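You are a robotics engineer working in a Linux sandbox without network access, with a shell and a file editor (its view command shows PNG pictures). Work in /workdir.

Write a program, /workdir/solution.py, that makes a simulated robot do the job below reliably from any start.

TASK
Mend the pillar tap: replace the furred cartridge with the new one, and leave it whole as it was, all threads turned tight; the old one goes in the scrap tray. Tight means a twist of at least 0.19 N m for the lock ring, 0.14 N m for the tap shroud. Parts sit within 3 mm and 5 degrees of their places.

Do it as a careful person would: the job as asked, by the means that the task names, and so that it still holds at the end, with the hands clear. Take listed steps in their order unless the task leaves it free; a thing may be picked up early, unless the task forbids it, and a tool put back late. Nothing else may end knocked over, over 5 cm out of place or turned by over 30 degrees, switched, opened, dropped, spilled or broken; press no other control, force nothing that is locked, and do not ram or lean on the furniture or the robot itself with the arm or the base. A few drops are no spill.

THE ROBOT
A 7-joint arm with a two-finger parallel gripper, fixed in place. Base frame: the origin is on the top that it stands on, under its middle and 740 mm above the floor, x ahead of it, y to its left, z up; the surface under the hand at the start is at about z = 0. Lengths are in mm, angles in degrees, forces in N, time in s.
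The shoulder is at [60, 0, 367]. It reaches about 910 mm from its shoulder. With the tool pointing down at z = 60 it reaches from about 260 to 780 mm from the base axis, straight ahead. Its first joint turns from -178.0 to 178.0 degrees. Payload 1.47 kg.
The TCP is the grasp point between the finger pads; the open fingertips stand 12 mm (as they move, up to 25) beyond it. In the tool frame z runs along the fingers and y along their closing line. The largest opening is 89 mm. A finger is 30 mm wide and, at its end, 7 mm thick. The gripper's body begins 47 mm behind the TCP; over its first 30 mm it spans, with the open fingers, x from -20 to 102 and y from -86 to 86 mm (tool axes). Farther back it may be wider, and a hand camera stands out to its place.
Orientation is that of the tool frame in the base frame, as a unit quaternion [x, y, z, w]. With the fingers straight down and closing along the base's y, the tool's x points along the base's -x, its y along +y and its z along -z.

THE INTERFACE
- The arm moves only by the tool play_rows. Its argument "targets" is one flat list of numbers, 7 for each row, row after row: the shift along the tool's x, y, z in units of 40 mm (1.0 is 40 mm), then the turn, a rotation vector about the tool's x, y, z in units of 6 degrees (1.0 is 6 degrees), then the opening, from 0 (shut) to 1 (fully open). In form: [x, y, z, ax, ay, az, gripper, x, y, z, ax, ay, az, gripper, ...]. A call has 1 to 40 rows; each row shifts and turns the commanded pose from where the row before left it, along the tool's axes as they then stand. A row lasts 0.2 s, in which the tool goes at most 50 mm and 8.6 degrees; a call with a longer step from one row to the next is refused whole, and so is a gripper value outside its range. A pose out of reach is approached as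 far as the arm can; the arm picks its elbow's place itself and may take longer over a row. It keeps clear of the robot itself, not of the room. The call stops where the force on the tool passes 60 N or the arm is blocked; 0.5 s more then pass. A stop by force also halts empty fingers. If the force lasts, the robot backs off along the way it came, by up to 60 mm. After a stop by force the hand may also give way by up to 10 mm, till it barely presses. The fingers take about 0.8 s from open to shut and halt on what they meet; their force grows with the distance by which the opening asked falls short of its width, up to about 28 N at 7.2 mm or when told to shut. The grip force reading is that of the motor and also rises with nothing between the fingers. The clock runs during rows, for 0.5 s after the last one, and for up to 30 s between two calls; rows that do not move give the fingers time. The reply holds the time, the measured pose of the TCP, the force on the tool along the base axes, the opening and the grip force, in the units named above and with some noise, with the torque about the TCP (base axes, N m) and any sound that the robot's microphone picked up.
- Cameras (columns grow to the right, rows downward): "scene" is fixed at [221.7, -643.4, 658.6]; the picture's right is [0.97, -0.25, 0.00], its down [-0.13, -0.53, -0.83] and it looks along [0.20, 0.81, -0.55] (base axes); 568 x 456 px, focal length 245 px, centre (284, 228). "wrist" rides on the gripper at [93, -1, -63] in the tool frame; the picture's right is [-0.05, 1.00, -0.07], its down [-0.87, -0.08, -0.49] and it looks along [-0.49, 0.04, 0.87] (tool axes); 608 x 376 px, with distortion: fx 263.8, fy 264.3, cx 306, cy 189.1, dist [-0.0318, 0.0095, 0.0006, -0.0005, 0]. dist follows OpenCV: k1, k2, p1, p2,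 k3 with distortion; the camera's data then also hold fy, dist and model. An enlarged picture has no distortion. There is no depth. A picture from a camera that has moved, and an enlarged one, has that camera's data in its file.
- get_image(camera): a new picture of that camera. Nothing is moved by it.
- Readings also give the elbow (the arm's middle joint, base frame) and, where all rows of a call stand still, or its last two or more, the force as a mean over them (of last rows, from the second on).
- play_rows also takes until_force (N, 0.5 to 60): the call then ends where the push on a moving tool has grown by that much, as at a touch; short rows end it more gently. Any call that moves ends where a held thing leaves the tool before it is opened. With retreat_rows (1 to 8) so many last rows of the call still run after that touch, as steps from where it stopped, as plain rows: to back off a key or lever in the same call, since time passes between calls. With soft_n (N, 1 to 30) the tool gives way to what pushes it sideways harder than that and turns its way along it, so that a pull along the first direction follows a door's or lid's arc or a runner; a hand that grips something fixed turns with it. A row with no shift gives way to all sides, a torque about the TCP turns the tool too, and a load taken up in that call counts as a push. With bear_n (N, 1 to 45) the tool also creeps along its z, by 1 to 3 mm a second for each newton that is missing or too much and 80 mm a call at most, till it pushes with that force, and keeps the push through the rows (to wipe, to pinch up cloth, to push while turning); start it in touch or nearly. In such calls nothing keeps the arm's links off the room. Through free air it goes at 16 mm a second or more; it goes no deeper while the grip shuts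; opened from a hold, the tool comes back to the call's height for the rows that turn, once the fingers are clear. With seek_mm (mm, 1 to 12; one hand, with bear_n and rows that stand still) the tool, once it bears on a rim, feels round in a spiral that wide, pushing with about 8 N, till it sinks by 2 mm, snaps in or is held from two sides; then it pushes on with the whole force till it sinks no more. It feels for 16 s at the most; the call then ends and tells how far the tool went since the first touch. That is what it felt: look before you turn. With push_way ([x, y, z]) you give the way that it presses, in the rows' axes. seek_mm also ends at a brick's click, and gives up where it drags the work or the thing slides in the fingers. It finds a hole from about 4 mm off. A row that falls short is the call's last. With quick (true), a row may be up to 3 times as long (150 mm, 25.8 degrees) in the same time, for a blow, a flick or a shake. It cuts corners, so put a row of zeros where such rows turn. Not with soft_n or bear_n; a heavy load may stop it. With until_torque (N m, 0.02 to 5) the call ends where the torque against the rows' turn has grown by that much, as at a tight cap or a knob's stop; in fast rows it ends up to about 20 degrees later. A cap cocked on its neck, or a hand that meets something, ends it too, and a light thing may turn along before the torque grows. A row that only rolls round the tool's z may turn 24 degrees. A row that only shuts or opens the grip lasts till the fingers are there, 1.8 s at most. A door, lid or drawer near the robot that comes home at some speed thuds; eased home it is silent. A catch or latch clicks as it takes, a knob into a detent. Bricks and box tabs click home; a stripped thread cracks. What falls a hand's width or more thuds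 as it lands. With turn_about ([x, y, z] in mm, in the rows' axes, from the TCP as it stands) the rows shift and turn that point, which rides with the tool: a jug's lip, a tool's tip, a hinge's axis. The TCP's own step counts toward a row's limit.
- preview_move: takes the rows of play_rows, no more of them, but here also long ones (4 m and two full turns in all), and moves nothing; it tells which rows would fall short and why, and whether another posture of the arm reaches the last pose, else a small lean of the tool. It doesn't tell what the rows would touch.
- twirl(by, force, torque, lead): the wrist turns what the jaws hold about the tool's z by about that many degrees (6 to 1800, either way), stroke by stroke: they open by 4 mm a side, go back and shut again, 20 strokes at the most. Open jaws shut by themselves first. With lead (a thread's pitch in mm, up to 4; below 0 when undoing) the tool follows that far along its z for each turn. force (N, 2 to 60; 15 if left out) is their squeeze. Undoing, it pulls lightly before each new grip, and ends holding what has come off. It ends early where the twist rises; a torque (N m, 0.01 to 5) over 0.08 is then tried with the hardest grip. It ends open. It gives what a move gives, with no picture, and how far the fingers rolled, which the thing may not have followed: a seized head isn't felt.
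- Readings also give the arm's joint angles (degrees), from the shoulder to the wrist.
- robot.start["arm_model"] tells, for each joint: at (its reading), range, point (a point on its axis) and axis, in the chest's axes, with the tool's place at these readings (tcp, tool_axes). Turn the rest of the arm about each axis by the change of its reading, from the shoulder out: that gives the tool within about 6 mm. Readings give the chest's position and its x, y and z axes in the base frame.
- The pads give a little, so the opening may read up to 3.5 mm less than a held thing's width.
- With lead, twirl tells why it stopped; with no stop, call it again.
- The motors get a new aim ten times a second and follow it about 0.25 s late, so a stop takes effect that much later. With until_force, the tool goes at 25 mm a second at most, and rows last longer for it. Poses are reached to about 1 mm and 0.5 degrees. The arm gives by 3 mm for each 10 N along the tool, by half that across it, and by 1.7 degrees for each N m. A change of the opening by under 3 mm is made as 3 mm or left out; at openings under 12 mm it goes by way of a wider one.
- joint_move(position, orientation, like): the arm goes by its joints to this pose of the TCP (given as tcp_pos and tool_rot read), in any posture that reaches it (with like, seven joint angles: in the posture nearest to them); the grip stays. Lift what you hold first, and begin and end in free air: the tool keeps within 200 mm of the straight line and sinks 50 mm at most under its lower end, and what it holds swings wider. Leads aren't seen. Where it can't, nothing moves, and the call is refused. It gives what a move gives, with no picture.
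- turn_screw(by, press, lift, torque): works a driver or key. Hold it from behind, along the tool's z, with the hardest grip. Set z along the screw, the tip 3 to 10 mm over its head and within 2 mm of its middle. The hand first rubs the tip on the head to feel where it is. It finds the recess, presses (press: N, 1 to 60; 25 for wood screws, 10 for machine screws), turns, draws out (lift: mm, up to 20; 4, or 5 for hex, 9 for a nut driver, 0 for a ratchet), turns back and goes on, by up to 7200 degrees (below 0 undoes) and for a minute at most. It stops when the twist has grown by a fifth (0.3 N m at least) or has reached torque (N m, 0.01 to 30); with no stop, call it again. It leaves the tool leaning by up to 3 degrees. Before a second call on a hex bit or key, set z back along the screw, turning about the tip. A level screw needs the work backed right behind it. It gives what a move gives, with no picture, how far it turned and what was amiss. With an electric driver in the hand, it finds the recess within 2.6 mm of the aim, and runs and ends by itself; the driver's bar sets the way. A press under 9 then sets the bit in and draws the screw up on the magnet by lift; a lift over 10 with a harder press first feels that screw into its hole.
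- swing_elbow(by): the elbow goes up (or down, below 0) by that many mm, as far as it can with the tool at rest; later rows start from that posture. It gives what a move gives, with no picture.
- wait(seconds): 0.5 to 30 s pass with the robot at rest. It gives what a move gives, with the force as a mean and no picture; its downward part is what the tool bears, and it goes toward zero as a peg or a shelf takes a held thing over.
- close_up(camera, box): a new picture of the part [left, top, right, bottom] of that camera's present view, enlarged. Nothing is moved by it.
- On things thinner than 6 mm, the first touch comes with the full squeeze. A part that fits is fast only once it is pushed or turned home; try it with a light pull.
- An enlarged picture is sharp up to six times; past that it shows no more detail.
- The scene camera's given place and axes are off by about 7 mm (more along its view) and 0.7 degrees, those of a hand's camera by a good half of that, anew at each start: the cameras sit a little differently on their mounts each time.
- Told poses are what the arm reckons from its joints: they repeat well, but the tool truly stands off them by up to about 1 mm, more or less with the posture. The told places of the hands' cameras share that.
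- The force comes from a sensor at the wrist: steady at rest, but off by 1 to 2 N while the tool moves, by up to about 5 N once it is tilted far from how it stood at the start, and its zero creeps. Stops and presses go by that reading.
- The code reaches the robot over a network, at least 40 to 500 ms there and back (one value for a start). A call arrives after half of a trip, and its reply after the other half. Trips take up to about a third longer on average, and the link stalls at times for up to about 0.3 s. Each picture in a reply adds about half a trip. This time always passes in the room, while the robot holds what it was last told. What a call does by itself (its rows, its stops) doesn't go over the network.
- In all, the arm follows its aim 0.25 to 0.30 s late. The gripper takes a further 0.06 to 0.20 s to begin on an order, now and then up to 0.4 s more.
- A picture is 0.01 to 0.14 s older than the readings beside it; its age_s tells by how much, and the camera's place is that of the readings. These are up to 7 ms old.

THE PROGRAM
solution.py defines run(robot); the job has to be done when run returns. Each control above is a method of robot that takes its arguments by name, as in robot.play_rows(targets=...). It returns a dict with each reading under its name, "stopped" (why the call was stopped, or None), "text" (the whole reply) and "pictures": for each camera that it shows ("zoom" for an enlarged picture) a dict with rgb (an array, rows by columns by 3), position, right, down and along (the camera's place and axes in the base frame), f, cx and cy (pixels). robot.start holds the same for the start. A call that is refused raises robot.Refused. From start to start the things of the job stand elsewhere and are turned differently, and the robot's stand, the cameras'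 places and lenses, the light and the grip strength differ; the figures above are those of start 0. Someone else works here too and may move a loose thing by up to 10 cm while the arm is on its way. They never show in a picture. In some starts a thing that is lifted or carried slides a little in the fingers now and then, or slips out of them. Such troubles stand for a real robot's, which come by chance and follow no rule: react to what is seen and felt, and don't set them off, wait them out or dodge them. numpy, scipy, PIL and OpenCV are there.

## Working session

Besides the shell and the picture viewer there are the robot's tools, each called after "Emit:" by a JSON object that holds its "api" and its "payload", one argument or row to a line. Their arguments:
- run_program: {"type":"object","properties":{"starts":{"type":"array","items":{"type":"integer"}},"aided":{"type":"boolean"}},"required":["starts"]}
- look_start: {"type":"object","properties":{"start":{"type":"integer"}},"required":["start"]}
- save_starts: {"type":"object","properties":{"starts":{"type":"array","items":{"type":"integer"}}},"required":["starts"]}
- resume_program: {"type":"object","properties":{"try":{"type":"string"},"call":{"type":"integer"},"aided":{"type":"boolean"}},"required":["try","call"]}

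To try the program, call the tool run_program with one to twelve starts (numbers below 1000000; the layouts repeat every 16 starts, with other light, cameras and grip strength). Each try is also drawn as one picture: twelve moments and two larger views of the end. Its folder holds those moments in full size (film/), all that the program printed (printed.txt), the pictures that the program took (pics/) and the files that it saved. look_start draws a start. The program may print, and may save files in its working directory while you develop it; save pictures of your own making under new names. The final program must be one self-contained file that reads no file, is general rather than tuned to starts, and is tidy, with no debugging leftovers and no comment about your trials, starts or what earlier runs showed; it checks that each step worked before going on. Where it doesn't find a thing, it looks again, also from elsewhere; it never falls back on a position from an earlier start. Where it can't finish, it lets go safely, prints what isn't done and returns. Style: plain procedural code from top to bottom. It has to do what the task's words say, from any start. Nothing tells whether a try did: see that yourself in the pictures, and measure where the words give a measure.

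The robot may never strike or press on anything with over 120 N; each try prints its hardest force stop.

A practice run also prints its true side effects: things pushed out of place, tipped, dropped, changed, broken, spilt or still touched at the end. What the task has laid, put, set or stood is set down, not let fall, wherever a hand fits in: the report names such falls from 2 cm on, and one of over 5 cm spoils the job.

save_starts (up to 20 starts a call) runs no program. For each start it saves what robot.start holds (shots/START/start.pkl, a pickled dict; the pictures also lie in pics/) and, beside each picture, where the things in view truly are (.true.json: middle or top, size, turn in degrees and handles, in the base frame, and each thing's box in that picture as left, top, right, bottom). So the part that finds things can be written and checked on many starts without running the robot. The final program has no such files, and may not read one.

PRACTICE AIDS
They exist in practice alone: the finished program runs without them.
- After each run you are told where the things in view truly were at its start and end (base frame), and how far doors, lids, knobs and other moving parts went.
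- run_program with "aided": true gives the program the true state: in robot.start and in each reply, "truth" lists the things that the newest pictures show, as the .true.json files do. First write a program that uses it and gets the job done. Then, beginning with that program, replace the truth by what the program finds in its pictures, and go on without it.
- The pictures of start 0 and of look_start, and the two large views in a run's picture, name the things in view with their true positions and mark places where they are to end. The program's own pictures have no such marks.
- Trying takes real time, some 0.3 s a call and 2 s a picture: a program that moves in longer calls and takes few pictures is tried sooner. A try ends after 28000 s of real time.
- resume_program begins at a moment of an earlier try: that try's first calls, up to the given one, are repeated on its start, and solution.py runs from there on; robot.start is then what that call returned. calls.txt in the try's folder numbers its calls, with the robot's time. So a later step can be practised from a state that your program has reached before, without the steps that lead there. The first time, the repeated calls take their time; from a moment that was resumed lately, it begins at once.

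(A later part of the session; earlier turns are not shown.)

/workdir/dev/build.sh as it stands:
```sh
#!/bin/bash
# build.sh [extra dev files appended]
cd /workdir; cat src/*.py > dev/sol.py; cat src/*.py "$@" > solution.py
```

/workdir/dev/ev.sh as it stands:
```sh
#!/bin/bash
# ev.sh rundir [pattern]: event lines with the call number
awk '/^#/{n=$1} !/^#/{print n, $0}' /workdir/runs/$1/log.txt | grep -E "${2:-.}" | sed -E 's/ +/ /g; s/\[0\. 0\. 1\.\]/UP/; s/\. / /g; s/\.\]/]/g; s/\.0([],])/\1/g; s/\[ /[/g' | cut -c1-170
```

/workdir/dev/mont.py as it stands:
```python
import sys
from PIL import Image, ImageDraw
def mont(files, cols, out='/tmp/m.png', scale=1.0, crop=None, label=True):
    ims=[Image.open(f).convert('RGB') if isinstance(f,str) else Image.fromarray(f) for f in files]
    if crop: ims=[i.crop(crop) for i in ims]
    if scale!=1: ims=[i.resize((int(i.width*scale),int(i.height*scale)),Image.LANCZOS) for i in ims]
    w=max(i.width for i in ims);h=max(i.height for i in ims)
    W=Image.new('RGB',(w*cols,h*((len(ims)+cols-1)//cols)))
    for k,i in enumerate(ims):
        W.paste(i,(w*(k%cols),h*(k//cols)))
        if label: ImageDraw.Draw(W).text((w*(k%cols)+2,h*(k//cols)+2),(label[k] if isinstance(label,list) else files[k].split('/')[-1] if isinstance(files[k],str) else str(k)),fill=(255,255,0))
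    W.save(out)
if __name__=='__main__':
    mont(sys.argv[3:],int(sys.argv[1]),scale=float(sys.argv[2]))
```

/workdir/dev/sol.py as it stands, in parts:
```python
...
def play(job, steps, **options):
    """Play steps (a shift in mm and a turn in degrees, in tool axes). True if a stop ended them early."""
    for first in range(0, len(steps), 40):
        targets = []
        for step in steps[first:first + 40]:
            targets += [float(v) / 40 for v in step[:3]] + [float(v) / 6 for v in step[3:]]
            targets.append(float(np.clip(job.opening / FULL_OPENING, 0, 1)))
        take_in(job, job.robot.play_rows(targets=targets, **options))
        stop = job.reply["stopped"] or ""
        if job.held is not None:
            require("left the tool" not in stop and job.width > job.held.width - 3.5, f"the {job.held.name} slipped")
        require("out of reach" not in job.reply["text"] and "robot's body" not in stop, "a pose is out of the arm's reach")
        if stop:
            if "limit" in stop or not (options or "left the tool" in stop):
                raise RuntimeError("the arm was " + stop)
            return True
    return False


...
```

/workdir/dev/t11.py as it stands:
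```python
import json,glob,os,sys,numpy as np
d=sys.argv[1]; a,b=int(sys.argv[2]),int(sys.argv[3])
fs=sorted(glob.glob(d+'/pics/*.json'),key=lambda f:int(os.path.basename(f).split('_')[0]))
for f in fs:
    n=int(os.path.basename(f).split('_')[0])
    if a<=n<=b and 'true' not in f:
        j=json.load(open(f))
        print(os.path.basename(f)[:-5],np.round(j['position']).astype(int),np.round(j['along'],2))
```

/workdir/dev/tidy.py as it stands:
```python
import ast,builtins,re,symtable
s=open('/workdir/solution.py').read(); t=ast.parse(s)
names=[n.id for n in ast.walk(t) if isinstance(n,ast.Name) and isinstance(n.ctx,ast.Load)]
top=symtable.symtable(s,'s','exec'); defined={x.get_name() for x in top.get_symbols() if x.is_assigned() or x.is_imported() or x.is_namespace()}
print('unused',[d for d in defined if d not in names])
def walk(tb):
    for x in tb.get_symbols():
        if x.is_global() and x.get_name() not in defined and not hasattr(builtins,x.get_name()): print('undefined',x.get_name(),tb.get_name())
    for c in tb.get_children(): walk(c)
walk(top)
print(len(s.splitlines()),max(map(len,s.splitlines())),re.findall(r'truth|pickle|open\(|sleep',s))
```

```bash
cd /workdir && for s in 138 76; do echo == $s; dev/ev.sh 054_start$s 'SIGHT|STAGED|CHOOSE|CHANGED' | head -32 | cut -c1-150; grep -n 'left the tool' runs/054_start$s/log.txt | cut -c1-200; done
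```

```text
== 138
#51 CHOOSE_HOLD head (0, 9, -109)
#78 SIGHT head [472 262 -9] -> 0.31 TAP [7 -7 7.75] UP lever -9.4 true [476, 246, 147] 15.0 25
#108 SIGHT head [510 114 -9] -> 0.25 [525.6 152.4 -8.6] [-1 -0.03 0 ] lever 147.2 true [519, 176, 8] 108.0 90
#126 CHANGED_PLACES [[529.9, 161.6, -8.6], [427.9, 245.6, 31.6], [553.9, 245.6, -8.6], [514.9, 269.6, 31.6], [397.9, 152.6, -8.6], [295.9, -207.4, -8.
#136 SIGHT head [530 162 -9] -> 0.47 [523.6 161.6 -8.6] [0.95 0.31 0 ] lever -168.4 true [519, 176, 8] 108.0 90
#145 SIGHT head [428 246 32] -> 0.30 [465.1 266.2 31.6] [-0.97 0.24 0 ] lever 39.6 true [519, 176, 8] 108.0 90
#154 SIGHT head [470 264 -9] -> 0.17 TAP [0.25 0.75 3.5 ] UP lever -97.4 true [519, 176, 8] 108.0 90
#163 SIGHT head [554 246 -9] -> 0.25 [543.1 264.2 -8.6] [0.97 0.22 0 ] lever -148.0 true [519, 176, 8] 108.0 90
#172 SIGHT head [515 270 32] -> 0.34 [478.8 263.9 31.6] [-0.81 -0.59 0 ] lever 71.4 true [519, 176, 8] 108.0 90
#188 SIGHT head [296 -207 -9] -> 0.16 [325.4 -188.9 -8.6] [-0.98 -0.21 0 ] lever 110.2 true [519, 176, 8] 108.0 90
#200 SIGHT head [398 153 -9] -> 0.00 [412.2 165.5 -8.6] [-0.42 0.91 0 ] lever -7.0 true [519, 176, 8] 108.0 90
#200 CHOOSE_HOLD head (-24, 11, -1)
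#232 SIGHT new cartridge [406 156 -9] -> 0.63 [404.7 153.3 -8.6] UP true [405, 153, 22] 162.0 0
#232 CHOOSE_HOLD shroud (0, 9, -90)
#273 CHOOSE_HOLD lock ring (0, 7, -90)
#350 SIGHT new cartridge [405 153 -9] -> 0.63 [404.9 153.7 -8.6] UP true [405, 153, 22] 162.0 0
#363 SIGHT shroud [520 94 -9] -> 0.61 [520.6 93.3 -8.6] UP true [521, 93, 7] -49.0 0
#376 SIGHT head [670 124 -9] -> 0.48 [672.3 120.3 -8.6] [-0.28 -0.96 0 ] lever 76.0 true [687, 116, 8] -16.0 90
#394 CHANGED_PLACES [[520.9, 86.6, -8.6], [601.9, 20.6, -8.6], [685.9, 119.6, -8.6], [424.9, 245.6, 31.6], [403.9, 155.6, -8.6], [298.9, -216.4, -8.6]
#405 SIGHT head [686 120 -9] -> 0.47 [672.3 120.4 -8.6] [-0.28 -0.96 0 ] lever 75.2 true [687, 116, 8] -16.0 90
#415 SIGHT head [425 246 32] -> 0.34 [463.5 262 31.6] [-0.98 -0.17 0 ] lever 72.8 true [687, 116, 8] -16.0 90
#425 SIGHT head [470 264 -9] -> 0.16 TAP [-1.25 -5.5 0 ] UP lever 130.0 true [687, 116, 8] -16.0 90
#439 SIGHT head [299 -216 -9] -> 0.15 [323.8 -198.7 -8.6] [0.22 -0.97 0 ] lever 149.0 true [687, 116, 8] -16.0 90
#450 SIGHT head [845 -63 -9] -> 0.17 [840.6 -56.2 -8.6] [0.5 -0.87 0 ] lever 113.6 true [687, 116, 8] -16.0 90
#459 SIGHT head [521 87 -9] -> 0.00 [520.9 93.3 -8.6] UP lever 119.6 true [687, 116, 8] -16.0 90
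#469 SIGHT head [602 21 -9] -> 0.00 [615.2 24.3 -8.6] UP lever -72.4 true [687, 116, 8] -16.0 90
#482 SIGHT head [404 156 -9] -> 0.00 [411.1 165.7 -8.6] [-0.45 0.89 0 ] lever -7.0 true [687, 116, 8] -16.0 90
#482 CHOOSE_HOLD furred cartridge (-8, 37, 110)
#522 SIGHT new cartridge [405 154 -9] -> 0.64 [404.4 153.8 -8.6] UP true [405, 153, 22] 162.0 0
#522 CHOOSE_HOLD new cartridge (0, 37, 70)
#548 SIGHT new cartridge [405 153 -9] -> 0.40 [369.6 133 -8.6] [0.82 0.57 0 ] true [345, 116, 2] 122.0 90
#566 CHANGED_PLACES [[346.9, 116.6, -8.6], [520.9, 86.6, -8.6], [598.9, 23.6, -8.6], [688.9, 113.6, -8.6], [730.9, 302.6, -4.6], [424.9, 254.6, 31.6],
52:#67 108 carry>park>travel>move p [471.7, 261.5, 238.3] y105.6 F [0.1, -0.5, 0.1] T 0.0 J [24, 9, 8, -1, 49, 107] w 0.6  stopped in row 1: the held thing left the tool; the commanded pose is  | tap 
80:#97 164 carry>locate>fish_off>park>set_down>set_down>arrive p [509.4, 114.1, 67.2] y-155.7 F [0.3, -1.0, 0.2] T 0.0 J [5, 28, 7, -9, 22, -2] w 25.9  stopped in row 5: the held thing left the tool; 
474:#534 1023 carry>push_in>lower_on>travel>rise>shift p [404.4, 152.9, 172.4] y-85.9 F [-0.3, -0.6, 0.1] T -0.01 J [45, -1, -22, 0, 33, -69] w 0.0  stopped in row 5: the held thing left the tool; the
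== 76
#50 CHOOSE_HOLD head (0, 10, -100)
#76 SIGHT head [519 34 -0] -> 0.10 [491.3 66.7 -0.4] [0.64 -0.77 0 ] lever -110.6 true [425, 97, 16] -178.0 0
#94 CHANGED_PLACES [[415, 78.4, -0.4], [457, 168.4, 41.3], [46, 378.4, -0.4], [787, 216.4, -0.4], [100, 114.4, -0.4]]
#104 SIGHT head [415 78 -0] -> 0.63 [426 79.8 -0.4] UP lever 169.0 true [425, 97, 16] -178.0 0
#104 CHOOSE_HOLD head (0, 10, 78)
#111 STAGED head 16.8
#135 SIGHT new cartridge [783 214 -0] -> 0.71 [783.8 214.7 -0.4] UP true [784, 215, 31] -107.0 0
#145 SIGHT head [610 15 -0] -> 0.17 [571.1 21 -0.4] UP lever -43.0 true [551, 5, 16] -11.0 0
#163 CHANGED_PLACES [[544, 15.4, -0.4], [457, 168.4, 41.3], [529, 162.4, 41.3]]
#172 SIGHT head [544 15 -0] -> 0.63 [554.8 21.6 -0.4] UP lever -22.8 true [551, 5, 16] -11.0 0
#172 CHOOSE_HOLD head (0, 10, -104)
#189 CHOOSE_HOLD shroud (0, 10, -90)
#242 CHOOSE_HOLD lock ring (0, 7, -90)
#327 SIGHT new cartridge [784 215 -0] -> 0.71 [783.8 215.4 -0.4] UP true [784, 215, 31] -107.0 0
#338 SIGHT shroud [639 24 -0] -> 0.66 [640.1 24.4 -0.4] UP true [640, 24, 16] -116.0 0
#350 SIGHT head [509 -36 -0] -> 0.63 [509.1 -35.7 -0.4] UP lever 75.2 true [526, -37, 16] 86.0 0
#350 CHOOSE_HOLD furred cartridge (0, 38, 90)
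#394 SIGHT new cartridge [784 215 -0] -> 0.71 [783.5 214.6 -0.4] UP true [784, 215, 31] -107.0 0
#394 CHOOSE_HOLD new cartridge (-16, 54, 10)
#422 SIGHT new cartridge [489 54 -0] -> 0.70 [488.8 54.6 -0.4] UP true [489, 55, 31] 13.0 0
#422 CHOOSE_HOLD new cartridge (0, 38, -110)
#482 SIGHT new cartridge [499 174 -0] -> 0.64 TAP [-0.25 0.5 -1.75] UP true [499, 175, 128] 28.0 0
#493 SIGHT lock ring [659 -86 -0] -> 0.81 [659.3 -86.6 -0.4] UP true [659, -86, 7] 105.0 0
#493 CHOOSE_HOLD lock ring (0, 7, 90)
#502 STAGED lock ring 6.2
#576 SIGHT lock ring [499 174 -0] -> 0.70 TAP [0 0.25 -0.25] UP true [499, 175, 125] 163.0 0
#589 SIGHT shroud [640 24 -0] -> 0.66 [640 24.4 -0.4] UP true [640, 24, 16] -116.0 0
#589 CHOOSE_HOLD shroud (0, 10, 150)
#597 STAGED shroud 15.1
#657 SIGHT shroud [499 174 -0] -> 0.63 TAP [0 0.25 -0.25] UP true [499, 175, 124] 118.0 0
#666 SIGHT head [509 -36 -0] -> 0.63 [509.3 -35.9 -0.4] UP lever 75.2 true [526, -37, 16] 86.0 0
#666 CHOOSE_HOLD head (0, 10, 1)
51:#66 96 carry>park>travel>move p [519.0, 34.2, 245.4] y64.3 F [0.1, -0.3, -0.3] T 0.01 J [9, 4, -5, 0, 49, 120] w 30.7 thud stopped in row 6: the held thing left the tool; the commanded pose is  | t
103:#123 191 carry>park>move p [609.6, 14.9, 60.5] y91.3 F [0.3, -0.4, 0.3] T -0.02 J [5, 40, -4, 4, 32, 87] w 22.4  stopped in row 4: the held thing left the tool; the commanded pose is  | tap head [
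```

```bash
cd /workdir && dev/build.sh && python3 dev/tidy.py; cp solution.py dev/final055.py; wc -l solution.py
```

```text
unused ['run']
1432 140 []
1432 solution.py
```

Emit:
{"api": "run_program", "payload": {
  "starts": [141,142,143,144,145,146,147,148,149,150,151,152]
}}

```text
start 141: the program ran to its end; ended at 1069 s after 526 calls; force stops 0; side effects: none; picture: runs/055_start141/film.png
truly, at the start (base frame, mm): new cartridge middle [645.0, 12.0, 23.0], turned -178.0 degrees; tap shroud middle [461.0, 9.0, 114.0], turned -10.0 degrees; tap head middle [458.0, -8.0, 148.0], turned -10.0 degrees; scrap tray top [688.0, -108.0, -4.0], turned 90.0 degrees; leaflet middle [596.0, 246.0, 118.0], turned -7.0 degrees; hand wash flask middle [275.0, 231.0, 52.0], turned 3.0 degrees
truly, at the end (base frame, mm): tap shroud middle [461.0, 9.0, 114.0], turned 65.0 degrees; tap head middle [458.0, -8.0, 148.0], turned -10.0 degrees; furred cartridge middle [689.0, -106.0, 27.0], turned -91.0 degrees; scrap tray top [688.0, -108.0, -4.0], turned 90.0 degrees; scrap tray middle [688.0, -108.0, 4.0], turned 90.0 degrees; leaflet middle [596.0, 246.0, 118.0], turned -7.0 degrees
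Trying again, as the new cartridge slipped
The tap is mended.

start 142: the program ran to its end; ended at 1163 s after 570 calls; force stops 0; side effects: none; picture: runs/055_start142/film.png
truly, at the start (base frame, mm): new cartridge middle [315.0, -324.0, 28.0], turned -162.0 degrees; tap shroud middle [434.0, -279.0, 125.0], turned -155.0 degrees; tap head middle [437.0, -261.0, 160.0], turned 169.0 degrees; scrap tray top [193.0, -306.0, -1.0], turned 151.0 degrees
truly, at the end (base frame, mm): tap shroud middle [434.0, -279.0, 125.0], turned -7.0 degrees; tap head middle [438.0, -261.0, 160.0], turned 168.0 degrees; furred cartridge middle [190.0, -308.0, 32.0], turned -161.0 degrees; scrap tray top [193.0, -306.0, -1.0], turned 151.0 degrees; scrap tray middle [193.0, -306.0, 7.0], turned 151.0 degrees; leaflet middle [353.0, -553.0, 135.0], turned 163.0 degrees
The tap is mended.

start 143: the program ran to its end; ended at 2315 s after 1334 calls; force stops 0; side effects: none; picture: runs/055_start143/film.png
truly, at the start (base frame, mm): new cartridge middle [459.0, 294.0, 28.0], turned -40.0 degrees; tap shroud middle [436.0, 373.0, 127.0], turned -73.0 degrees; tap head middle [426.0, 388.0, 163.0], turned -148.0 degrees; scrap tray top [280.0, 351.0, -1.0], turned 83.0 degrees; leaflet middle [466.0, 89.0, 118.0], turned -161.0 degrees; scrap tray middle [280.0, 351.0, 7.0], turned 83.0 degrees
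truly, at the end (base frame, mm): tap shroud middle [436.0, 373.0, 127.0], turned -134.0 degrees; tap head middle [426.0, 388.0, 163.0], turned -148.0 degrees; furred cartridge middle [273.0, 177.0, 32.0], turned -173.0 degrees; scrap tray top [272.0, 176.0, -1.0], turned -172.0 degrees; leaflet middle [467.0, 88.0, 118.0], turned -161.0 degrees; scrap tray middle [272.0, 176.0, 7.0], turned -172.0 degrees
Trying again, as the head slipped
Trying again, as the head slipped
Trying again, as the head slipped
Trying again, as the new cartridge slipped
Trying again, as the new cartridge slipped
Trying again, as the new cartridge slipped
Trying again, as something is under the head
Trying again, as the lever does not point as it did
The tap is mended.

start 144: the program ran to its end; ended at 1022 s after 600 calls; force stops 0; side effects: none; picture: runs/055_start144/film.png
truly, at the start (base frame, mm): new cartridge middle [614.0, 179.0, 32.0], turned -95.0 degrees; tap shroud middle [468.0, 89.0, 128.0], turned 137.0 degrees; tap head middle [465.0, 72.0, 162.0], turned -10.0 degrees; scrap tray top [652.0, 56.0, 4.0], turned 122.0 degrees
truly, at the end (base frame, mm): tap shroud middle [468.0, 89.0, 128.0], turned 46.0 degrees; tap head middle [466.0, 72.0, 162.0], turned -9.0 degrees; furred cartridge middle [653.0, 57.0, 36.0], turned -77.0 degrees; scrap tray top [652.0, 56.0, 4.0], turned 122.0 degrees; scrap tray middle [652.0, 56.0, 11.0], turned 122.0 degrees; leaflet middle [571.0, 366.0, 132.0], turned -8.0 degrees
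Trying again, as the lock ring slipped
Trying again, as the lever does not point as it did
The tap is mended.

start 145: the program ran to its end; ended at 1063 s after 536 calls; force stops 0; side effects: none; picture: runs/055_start145/film.png
truly, at the start (base frame, mm): new cartridge middle [462.0, 184.0, 25.0], turned -49.0 degrees; tap shroud middle [364.0, 108.0, 122.0], turned 98.0 degrees; tap head middle [367.0, 91.0, 157.0], turned 10.0 degrees; scrap tray top [546.0, 108.0, -3.0], turned -14.0 degrees; shampoo flask middle [293.0, -141.0, 53.0], turned -17.0 degrees; scrap tray middle [546.0, 108.0, 6.0], turned -14.0 degrees
truly, at the end (base frame, mm): tap shroud middle [364.0, 108.0, 122.0], turned 123.0 degrees; tap head middle [367.0, 90.0, 157.0], turned 9.0 degrees; furred cartridge middle [548.0, 108.0, 30.0], turned -28.0 degrees; scrap tray top [547.0, 109.0, -3.0], turned -14.0 degrees; scrap tray middle [547.0, 109.0, 6.0], turned -14.0 degrees; leaflet middle [352.0, 333.0, 133.0], turned 12.0 degrees
The tap is mended.

start 146: the program ran to its end; ended at 1257 s after 679 calls; force stops 0; side effects: none; picture: runs/055_start146/film.png
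truly, at the start (base frame, mm): new cartridge middle [431.0, -306.0, 23.0], turned -110.0 degrees; tap shroud middle [297.0, -276.0, 119.0], turned -43.0 degrees; tap head middle [285.0, -289.0, 155.0], turned -43.0 degrees; scrap tray top [355.0, -423.0, -6.0], turned 124.0 degrees; scrap tray middle [355.0, -423.0, 2.0], turned 124.0 degrees; shampoo flask middle [-1.0, -367.0, 50.0], turned -92.0 degrees
truly, at the end (base frame, mm): tap shroud middle [297.0, -276.0, 119.0], turned 48.0 degrees; tap head middle [285.0, -289.0, 155.0], turned -43.0 degrees; furred cartridge middle [353.0, -425.0, 27.0], turned -127.0 degrees; scrap tray top [355.0, -423.0, -6.0], turned 124.0 degrees; scrap tray middle [355.0, -423.0, 2.0], turned 124.0 degrees
Trying again, as the shroud is no longer where it was
Trying again, as the lever does not point as it did
The tap is mended.

start 147: the program ran to its end; ended at 1108 s after 536 calls; force stops 0; side effects: none; picture: runs/055_start147/film.png
truly, at the start (base frame, mm): new cartridge middle [657.0, 156.0, 31.0], turned -118.0 degrees; tap shroud middle [503.0, 98.0, 122.0], turned 159.0 degrees; tap head middle [502.0, 81.0, 155.0], turned -2.0 degrees; scrap tray top [787.0, 95.0, 4.0], turned 15.0 degrees; shampoo flask middle [382.0, -117.0, 60.0], turned -18.0 degrees
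truly, at the end (base frame, mm): tap shroud middle [503.0, 98.0, 122.0], turned 28.0 degrees; tap head middle [502.0, 81.0, 155.0], turned -3.0 degrees; furred cartridge middle [787.0, 101.0, 34.0], turned -83.0 degrees; scrap tray top [787.0, 95.0, 4.0], turned 15.0 degrees; scrap tray middle [787.0, 95.0, 11.0], turned 15.0 degrees; leaflet middle [604.0, 345.0, 124.0], turned -15.0 degrees
The tap is mended.

start 148: the program ran to its end; ended at 1137 s after 614 calls; force stops 0; side effects: none; picture: runs/055_start148/film.png
truly, at the start (base frame, mm): tap shroud middle [126.0, 639.0, 126.0], turned -76.0 degrees; tap head middle [109.0, 634.0, 160.0], turned -76.0 degrees; scrap tray top [126.0, 362.0, 3.0], turned -88.0 degrees; leaflet middle [347.0, 608.0, 129.0], turned -74.0 degrees; scrap tray middle [126.0, 362.0, 10.0], turned -88.0 degrees
truly, at the end (base frame, mm): tap shroud middle [126.0, 639.0, 126.0], turned 50.0 degrees; tap head middle [109.0, 634.0, 160.0], turned -76.0 degrees; furred cartridge middle [126.0, 362.0, 35.0], turned -74.0 degrees; scrap tray top [126.0, 362.0, 3.0], turned -88.0 degrees; scrap tray middle [126.0, 362.0, 10.0], turned -88.0 degrees; leaflet middle [347.0, 608.0, 129.0], turned -74.0 degrees
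The tap is mended.

start 149: the program ran to its end; ended at 1079 s after 550 calls; force stops 0; side effects: none; picture: runs/055_start149/film.png
truly, at the start (base frame, mm): new cartridge middle [333.0, 347.0, 24.0], turned 176.0 degrees; tap shroud middle [340.0, 269.0, 124.0], turned -150.0 degrees; tap head middle [350.0, 254.0, 159.0], turned 33.0 degrees; scrap tray top [529.0, 336.0, -5.0], turned -75.0 degrees; hand wash flask middle [41.0, 281.0, 51.0], turned 56.0 degrees; leaflet middle [217.0, 502.0, 121.0], turned 43.0 degrees
truly, at the end (base frame, mm): tap shroud middle [340.0, 269.0, 123.0], turned 90.0 degrees; tap head middle [350.0, 254.0, 159.0], turned 33.0 degrees; furred cartridge middle [528.0, 338.0, 29.0], turned 84.0 degrees; scrap tray top [529.0, 336.0, -5.0], turned -75.0 degrees; scrap tray middle [529.0, 336.0, 4.0], turned -75.0 degrees; leaflet middle [217.0, 502.0, 121.0], turned 43.0 degrees
The tap is mended.

start 150: the program ran to its end; ended at 1389 s after 773 calls; force stops 0; side effects: none; picture: runs/055_start150/film.png
truly, at the start (base frame, mm): new cartridge middle [592.0, 31.0, 28.0], turned 161.0 degrees; tap shroud middle [419.0, 78.0, 124.0], turned 162.0 degrees; tap head middle [418.0, 60.0, 158.0], turned -4.0 degrees; scrap tray top [656.0, -21.0, -1.0], turned 84.0 degrees; shampoo flask middle [255.0, -156.0, 56.0], turned -7.0 degrees; scrap tray middle [656.0, -21.0, 7.0], turned 84.0 degrees
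truly, at the end (base frame, mm): tap shroud middle [419.0, 78.0, 123.0], turned 77.0 degrees; tap head middle [418.0, 60.0, 158.0], turned -5.0 degrees; furred cartridge middle [654.0, -19.0, 31.0], turned -118.0 degrees; scrap tray top [657.0, -21.0, -1.0], turned 84.0 degrees; scrap tray middle [657.0, -21.0, 7.0], turned 84.0 degrees; leaflet middle [540.0, 295.0, 132.0], turned -17.0 degrees
Trying again, as the shroud slipped
Trying again, as something is under the shroud
Trying again, as the new cartridge slipped
Trying again, as the new cartridge slipped
Trying again, as the new cartridge slipped
Trying again, as the new cartridge slipped
Trying again, as the head slipped
The tap is mended.

start 151: the program ran to its end; ended at 1188 s after 572 calls; force stops 0; side effects: none; picture: runs/055_start151/film.png
truly, at the start (base frame, mm): new cartridge middle [391.0, 44.0, 29.0], turned 56.0 degrees; tap shroud middle [438.0, -16.0, 122.0], turned 36.0 degrees; tap head middle [436.0, -33.0, 156.0], turned -5.0 degrees; scrap tray top [574.0, 40.0, 2.0], turned -114.0 degrees; hand wash flask middle [228.0, 179.0, 58.0], turned 64.0 degrees; leaflet middle [544.0, 263.0, 134.0], turned -6.0 degrees
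truly, at the end (base frame, mm): tap shroud middle [438.0, -16.0, 122.0], turned 106.0 degrees; tap head middle [436.0, -33.0, 156.0], turned -4.0 degrees; furred cartridge middle [574.0, 40.0, 34.0], turned 61.0 degrees; scrap tray top [574.0, 40.0, 2.0], turned -114.0 degrees; leaflet middle [544.0, 263.0, 134.0], turned -6.0 degrees; scrap tray middle [574.0, 40.0, 11.0], turned -114.0 degrees; hand wash flask middle [228.0, 179.0, 58.0], turned 64.0 degrees
The tap is mended.

start 152: the program ran to its end; ended at 1050 s after 553 calls; force stops 0; side effects: none; picture: runs/055_start152/film.png
truly, at the start (base frame, mm): new cartridge middle [461.0, -5.0, 24.0], turned -173.0 degrees; tap shroud middle [529.0, 82.0, 119.0], turned -109.0 degrees; tap head middle [531.0, 65.0, 152.0], turned 7.0 degrees; scrap tray top [721.0, 183.0, -3.0], turned -80.0 degrees; hand wash flask middle [263.0, 193.0, 52.0], turned 11.0 degrees; leaflet middle [517.0, 390.0, 132.0], turned 7.0 degrees
truly, at the end (base frame, mm): tap shroud middle [529.0, 82.0, 118.0], turned 78.0 degrees; tap head middle [531.0, 65.0, 152.0], turned 7.0 degrees; furred cartridge middle [722.0, 183.0, 28.0], turned -79.0 degrees; scrap tray top [721.0, 183.0, -3.0], turned -80.0 degrees; scrap tray middle [721.0, 183.0, 5.0], turned -80.0 degrees; leaflet middle [517.0, 390.0, 132.0], turned 7.0 degrees
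The tap is mended.
```

```bash
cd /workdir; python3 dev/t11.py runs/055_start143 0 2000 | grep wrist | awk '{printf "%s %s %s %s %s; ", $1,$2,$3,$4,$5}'
```

```text
000_wrist [298 263 484] [; 010_wrist [232 338 472] [; 015_wrist [342 556 472] [; 019_wrist [570 504 472] [-0.41; 024_wrist [620 276 471] [-0.45; 029_wrist [403 165 471] [; 111_wrist [402 165 470] [; 114_wrist [620 276 471] [-0.45; 118_wrist [572 505 471] [-0.42; 121_wrist [342 555 471] [; 125_wrist [230 339 472] [; 180_wrist [402 166 471] [; 183_wrist [620 276 471] [-0.45; 186_wrist [570 505 470] [-0.41; 190_wrist [341 556 471] [; 193_wrist [231 340 471] [; 371_wrist [402 165 470] [; 375_wrist [620 276 470] [-0.45; 378_wrist [570 505 471] [-0.41; 381_wrist [342 555 471] [; 384_wrist [230 338 471] [; 630_wrist [401 165 472] [; 633_wrist [621 276 470] [-0.46; 636_wrist [570 504 472] [-0.41; 639_wrist [341 555 470] [; 642_wrist [231 338 471] [; 734_wrist [231 340 472] [; 737_wrist [340 555 471] [; 740_wrist [570 504 470] [-0.42; 743_wrist [620 276 471] [-0.45; 746_wrist [404 165 470] [; 1096_wrist [230 338 472] [; 1099_wrist [342 556 470] [; 1102_wrist [570 505 472] [-0.41; 1105_wrist [620 276 470] [-0.45; 1108_wrist [403 166 472] [; 
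```

View /workdir/runs/055_start143/film.png

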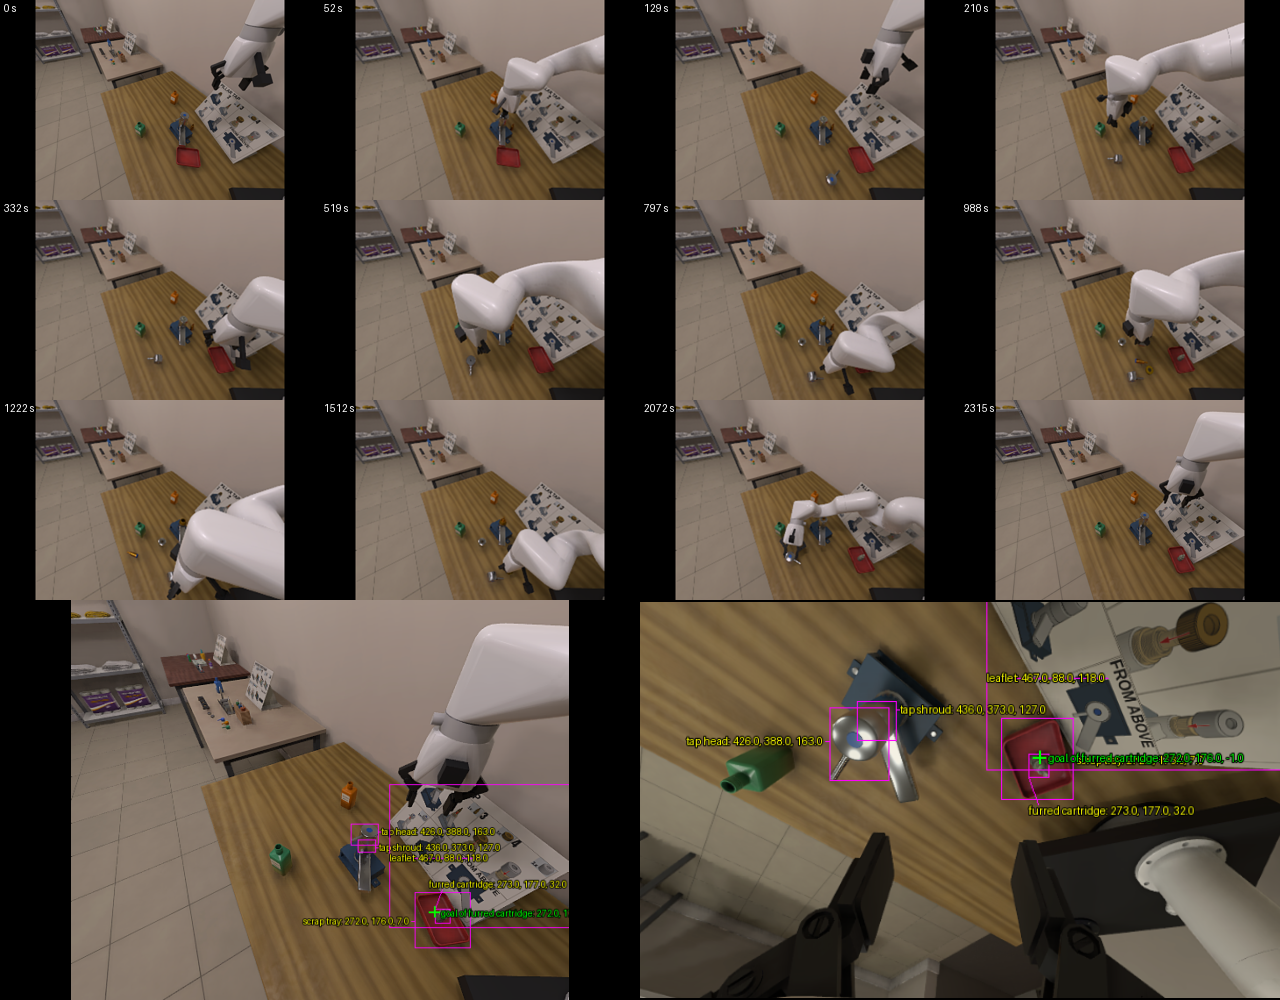

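```bash
cd /workdir && python3 dev/t11.py runs/055_start143 29 126; awk '$1>=40 && $1<=100' runs/055_start143/calls.txt | tr '\n' ';' | sed 's/play_rows/p/g'; P=runs/055_start143/pics; python3 dev/mont.py 3 0.7 $P/010_wrist.png $P/125_wrist.png $P/029_wrist.png $P/111_wrist.png $(ls $P/*_zoom.png | awk -F'[/_]' '$5>=38 && $5<=111' | head -5)
```

```text
029_wrist [403 165 471] [ 0.13  0.52 -0.84]
030_zoom [403 165 471] [ 0.13  0.52 -0.84]
033_zoom [437 291 290] [ 0.04  0.53 -0.85]
037_zoom [484 348 303] [-0.53  0.06 -0.84]
041_zoom [435 455 272] [-0.05 -0.53 -0.85]
044_zoom [389 348 296] [ 0.53 -0.05 -0.85]
048_zoom [377 430 282] [ 0.34 -0.4  -0.85]
095_zoom [259 501 301] [ 0.53 -0.04 -0.85]
100_zoom [420 597 301] [-0.31 -0.43 -0.84]
103_zoom [416 408 301] [-0.19  0.5  -0.84]
111_wrist [402 165 470] [ 0.13  0.52 -0.84]
114_wrist [620 276 471] [-0.45  0.29 -0.85]
118_wrist [572 505 471] [-0.42 -0.34 -0.84]
121_wrist [342 555 471] [ 0.2  -0.49 -0.85]
125_wrist [230 339 472] [ 0.54  0.03 -0.84]
40 46.2 s p;41 46.3 s close_up;42 48.7 s p;43 51.8 s p;44 52.6 s p;45 54.1 s p;46 55.1 s swing_elbow;47 57.2 s p;48 66.2 s p;49 67.2 s p;50 69.5 s p;51 71.6 s p;52 72.7 s swing_elbow;53 74.7 s p;54 75.7 s swing_elbow;55 78.8 s p;56 79.9 s p;57 81.2 s p;58 82.9 s p;59 84.2 s p;60 85.5 s p;61 86.8 s p;62 88.1 s p;63 89.4 s p;64 90.7 s p;65 92.0 s p;66 93.3 s p;67 94.6 s p;68 95.9 s p;69 97.4 s p;70 98.4 s swing_elbow;71 100.8 s p;72 101.3 s p;73 103.2 s p;74 104.2 s swing_elbow;75 107.1 s p;76 108.3 s swing_elbow;77 109.2 s p;78 109.3 s close_up;79 110.4 s swing_elbow;80 114.2 s p;81 115.2 s p;82 115.3 s close_up;83 119.3 s p;84 120.2 s p;85 120.3 s close_up;86 123.7 s p;87 124.5 s p;88 125.9 s joint_move;89 128.7 s p;90 129.6 s p;91 129.8 s get_image;92 132.5 s p;93 133.4 s p;94 133.5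 s get_image;95 136.3 s p;96 137.2 s p;97 137.3 s get_image;98 140.1 s p;99 141.0 s p;100 141.2 s get_image;
```

View /tmp/m.png

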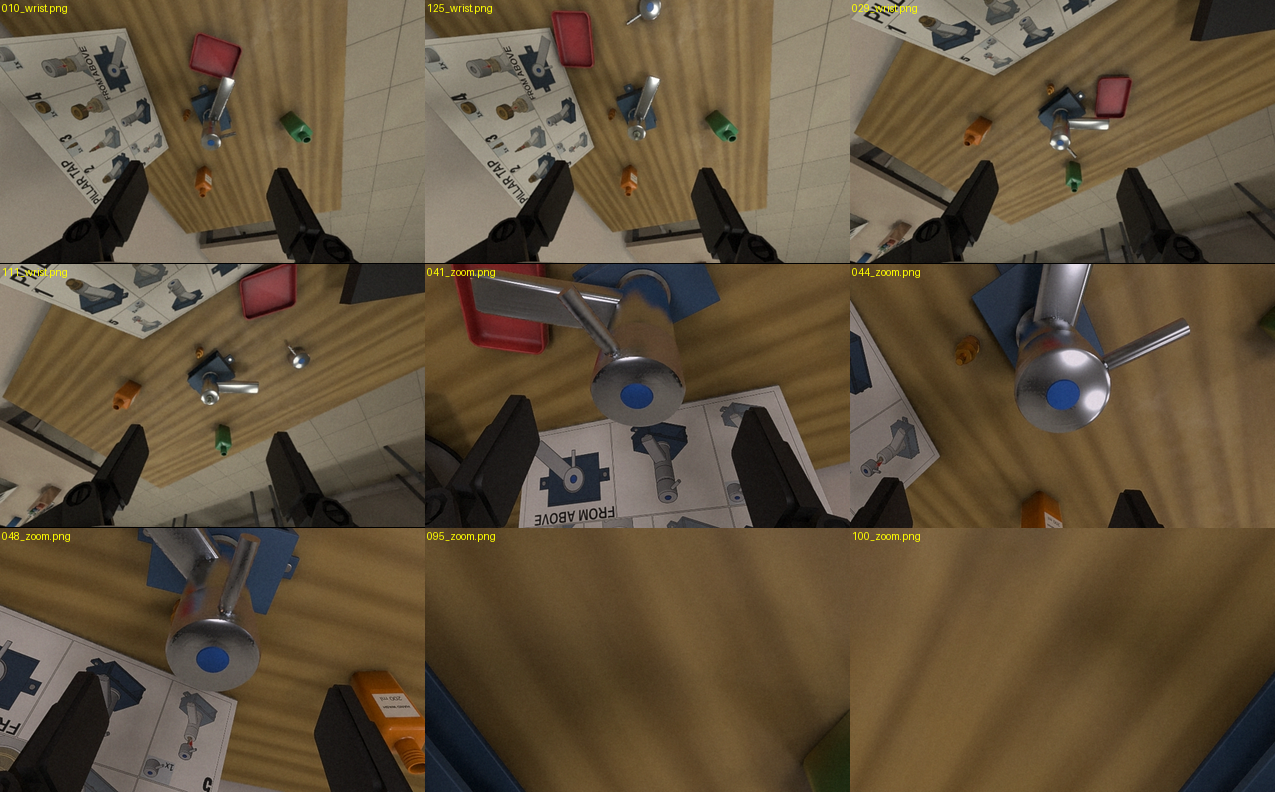

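```bash
cd /workdir; cat > dev/ends.py <<'EOF'
import sys,glob,re
from mont import mont
fs=sorted(glob.glob('/workdir/runs/%s_start*/film.png'%sys.argv[1]))
mont(fs,3,crop=(640,600,1280,1000),scale=0.72,label=[re.search(r'start\d+',f)[0] for f in fs])
EOF
python3 dev/ends.py 055; cmp solution.py dev/final055.py && echo same
```

```text
same
```

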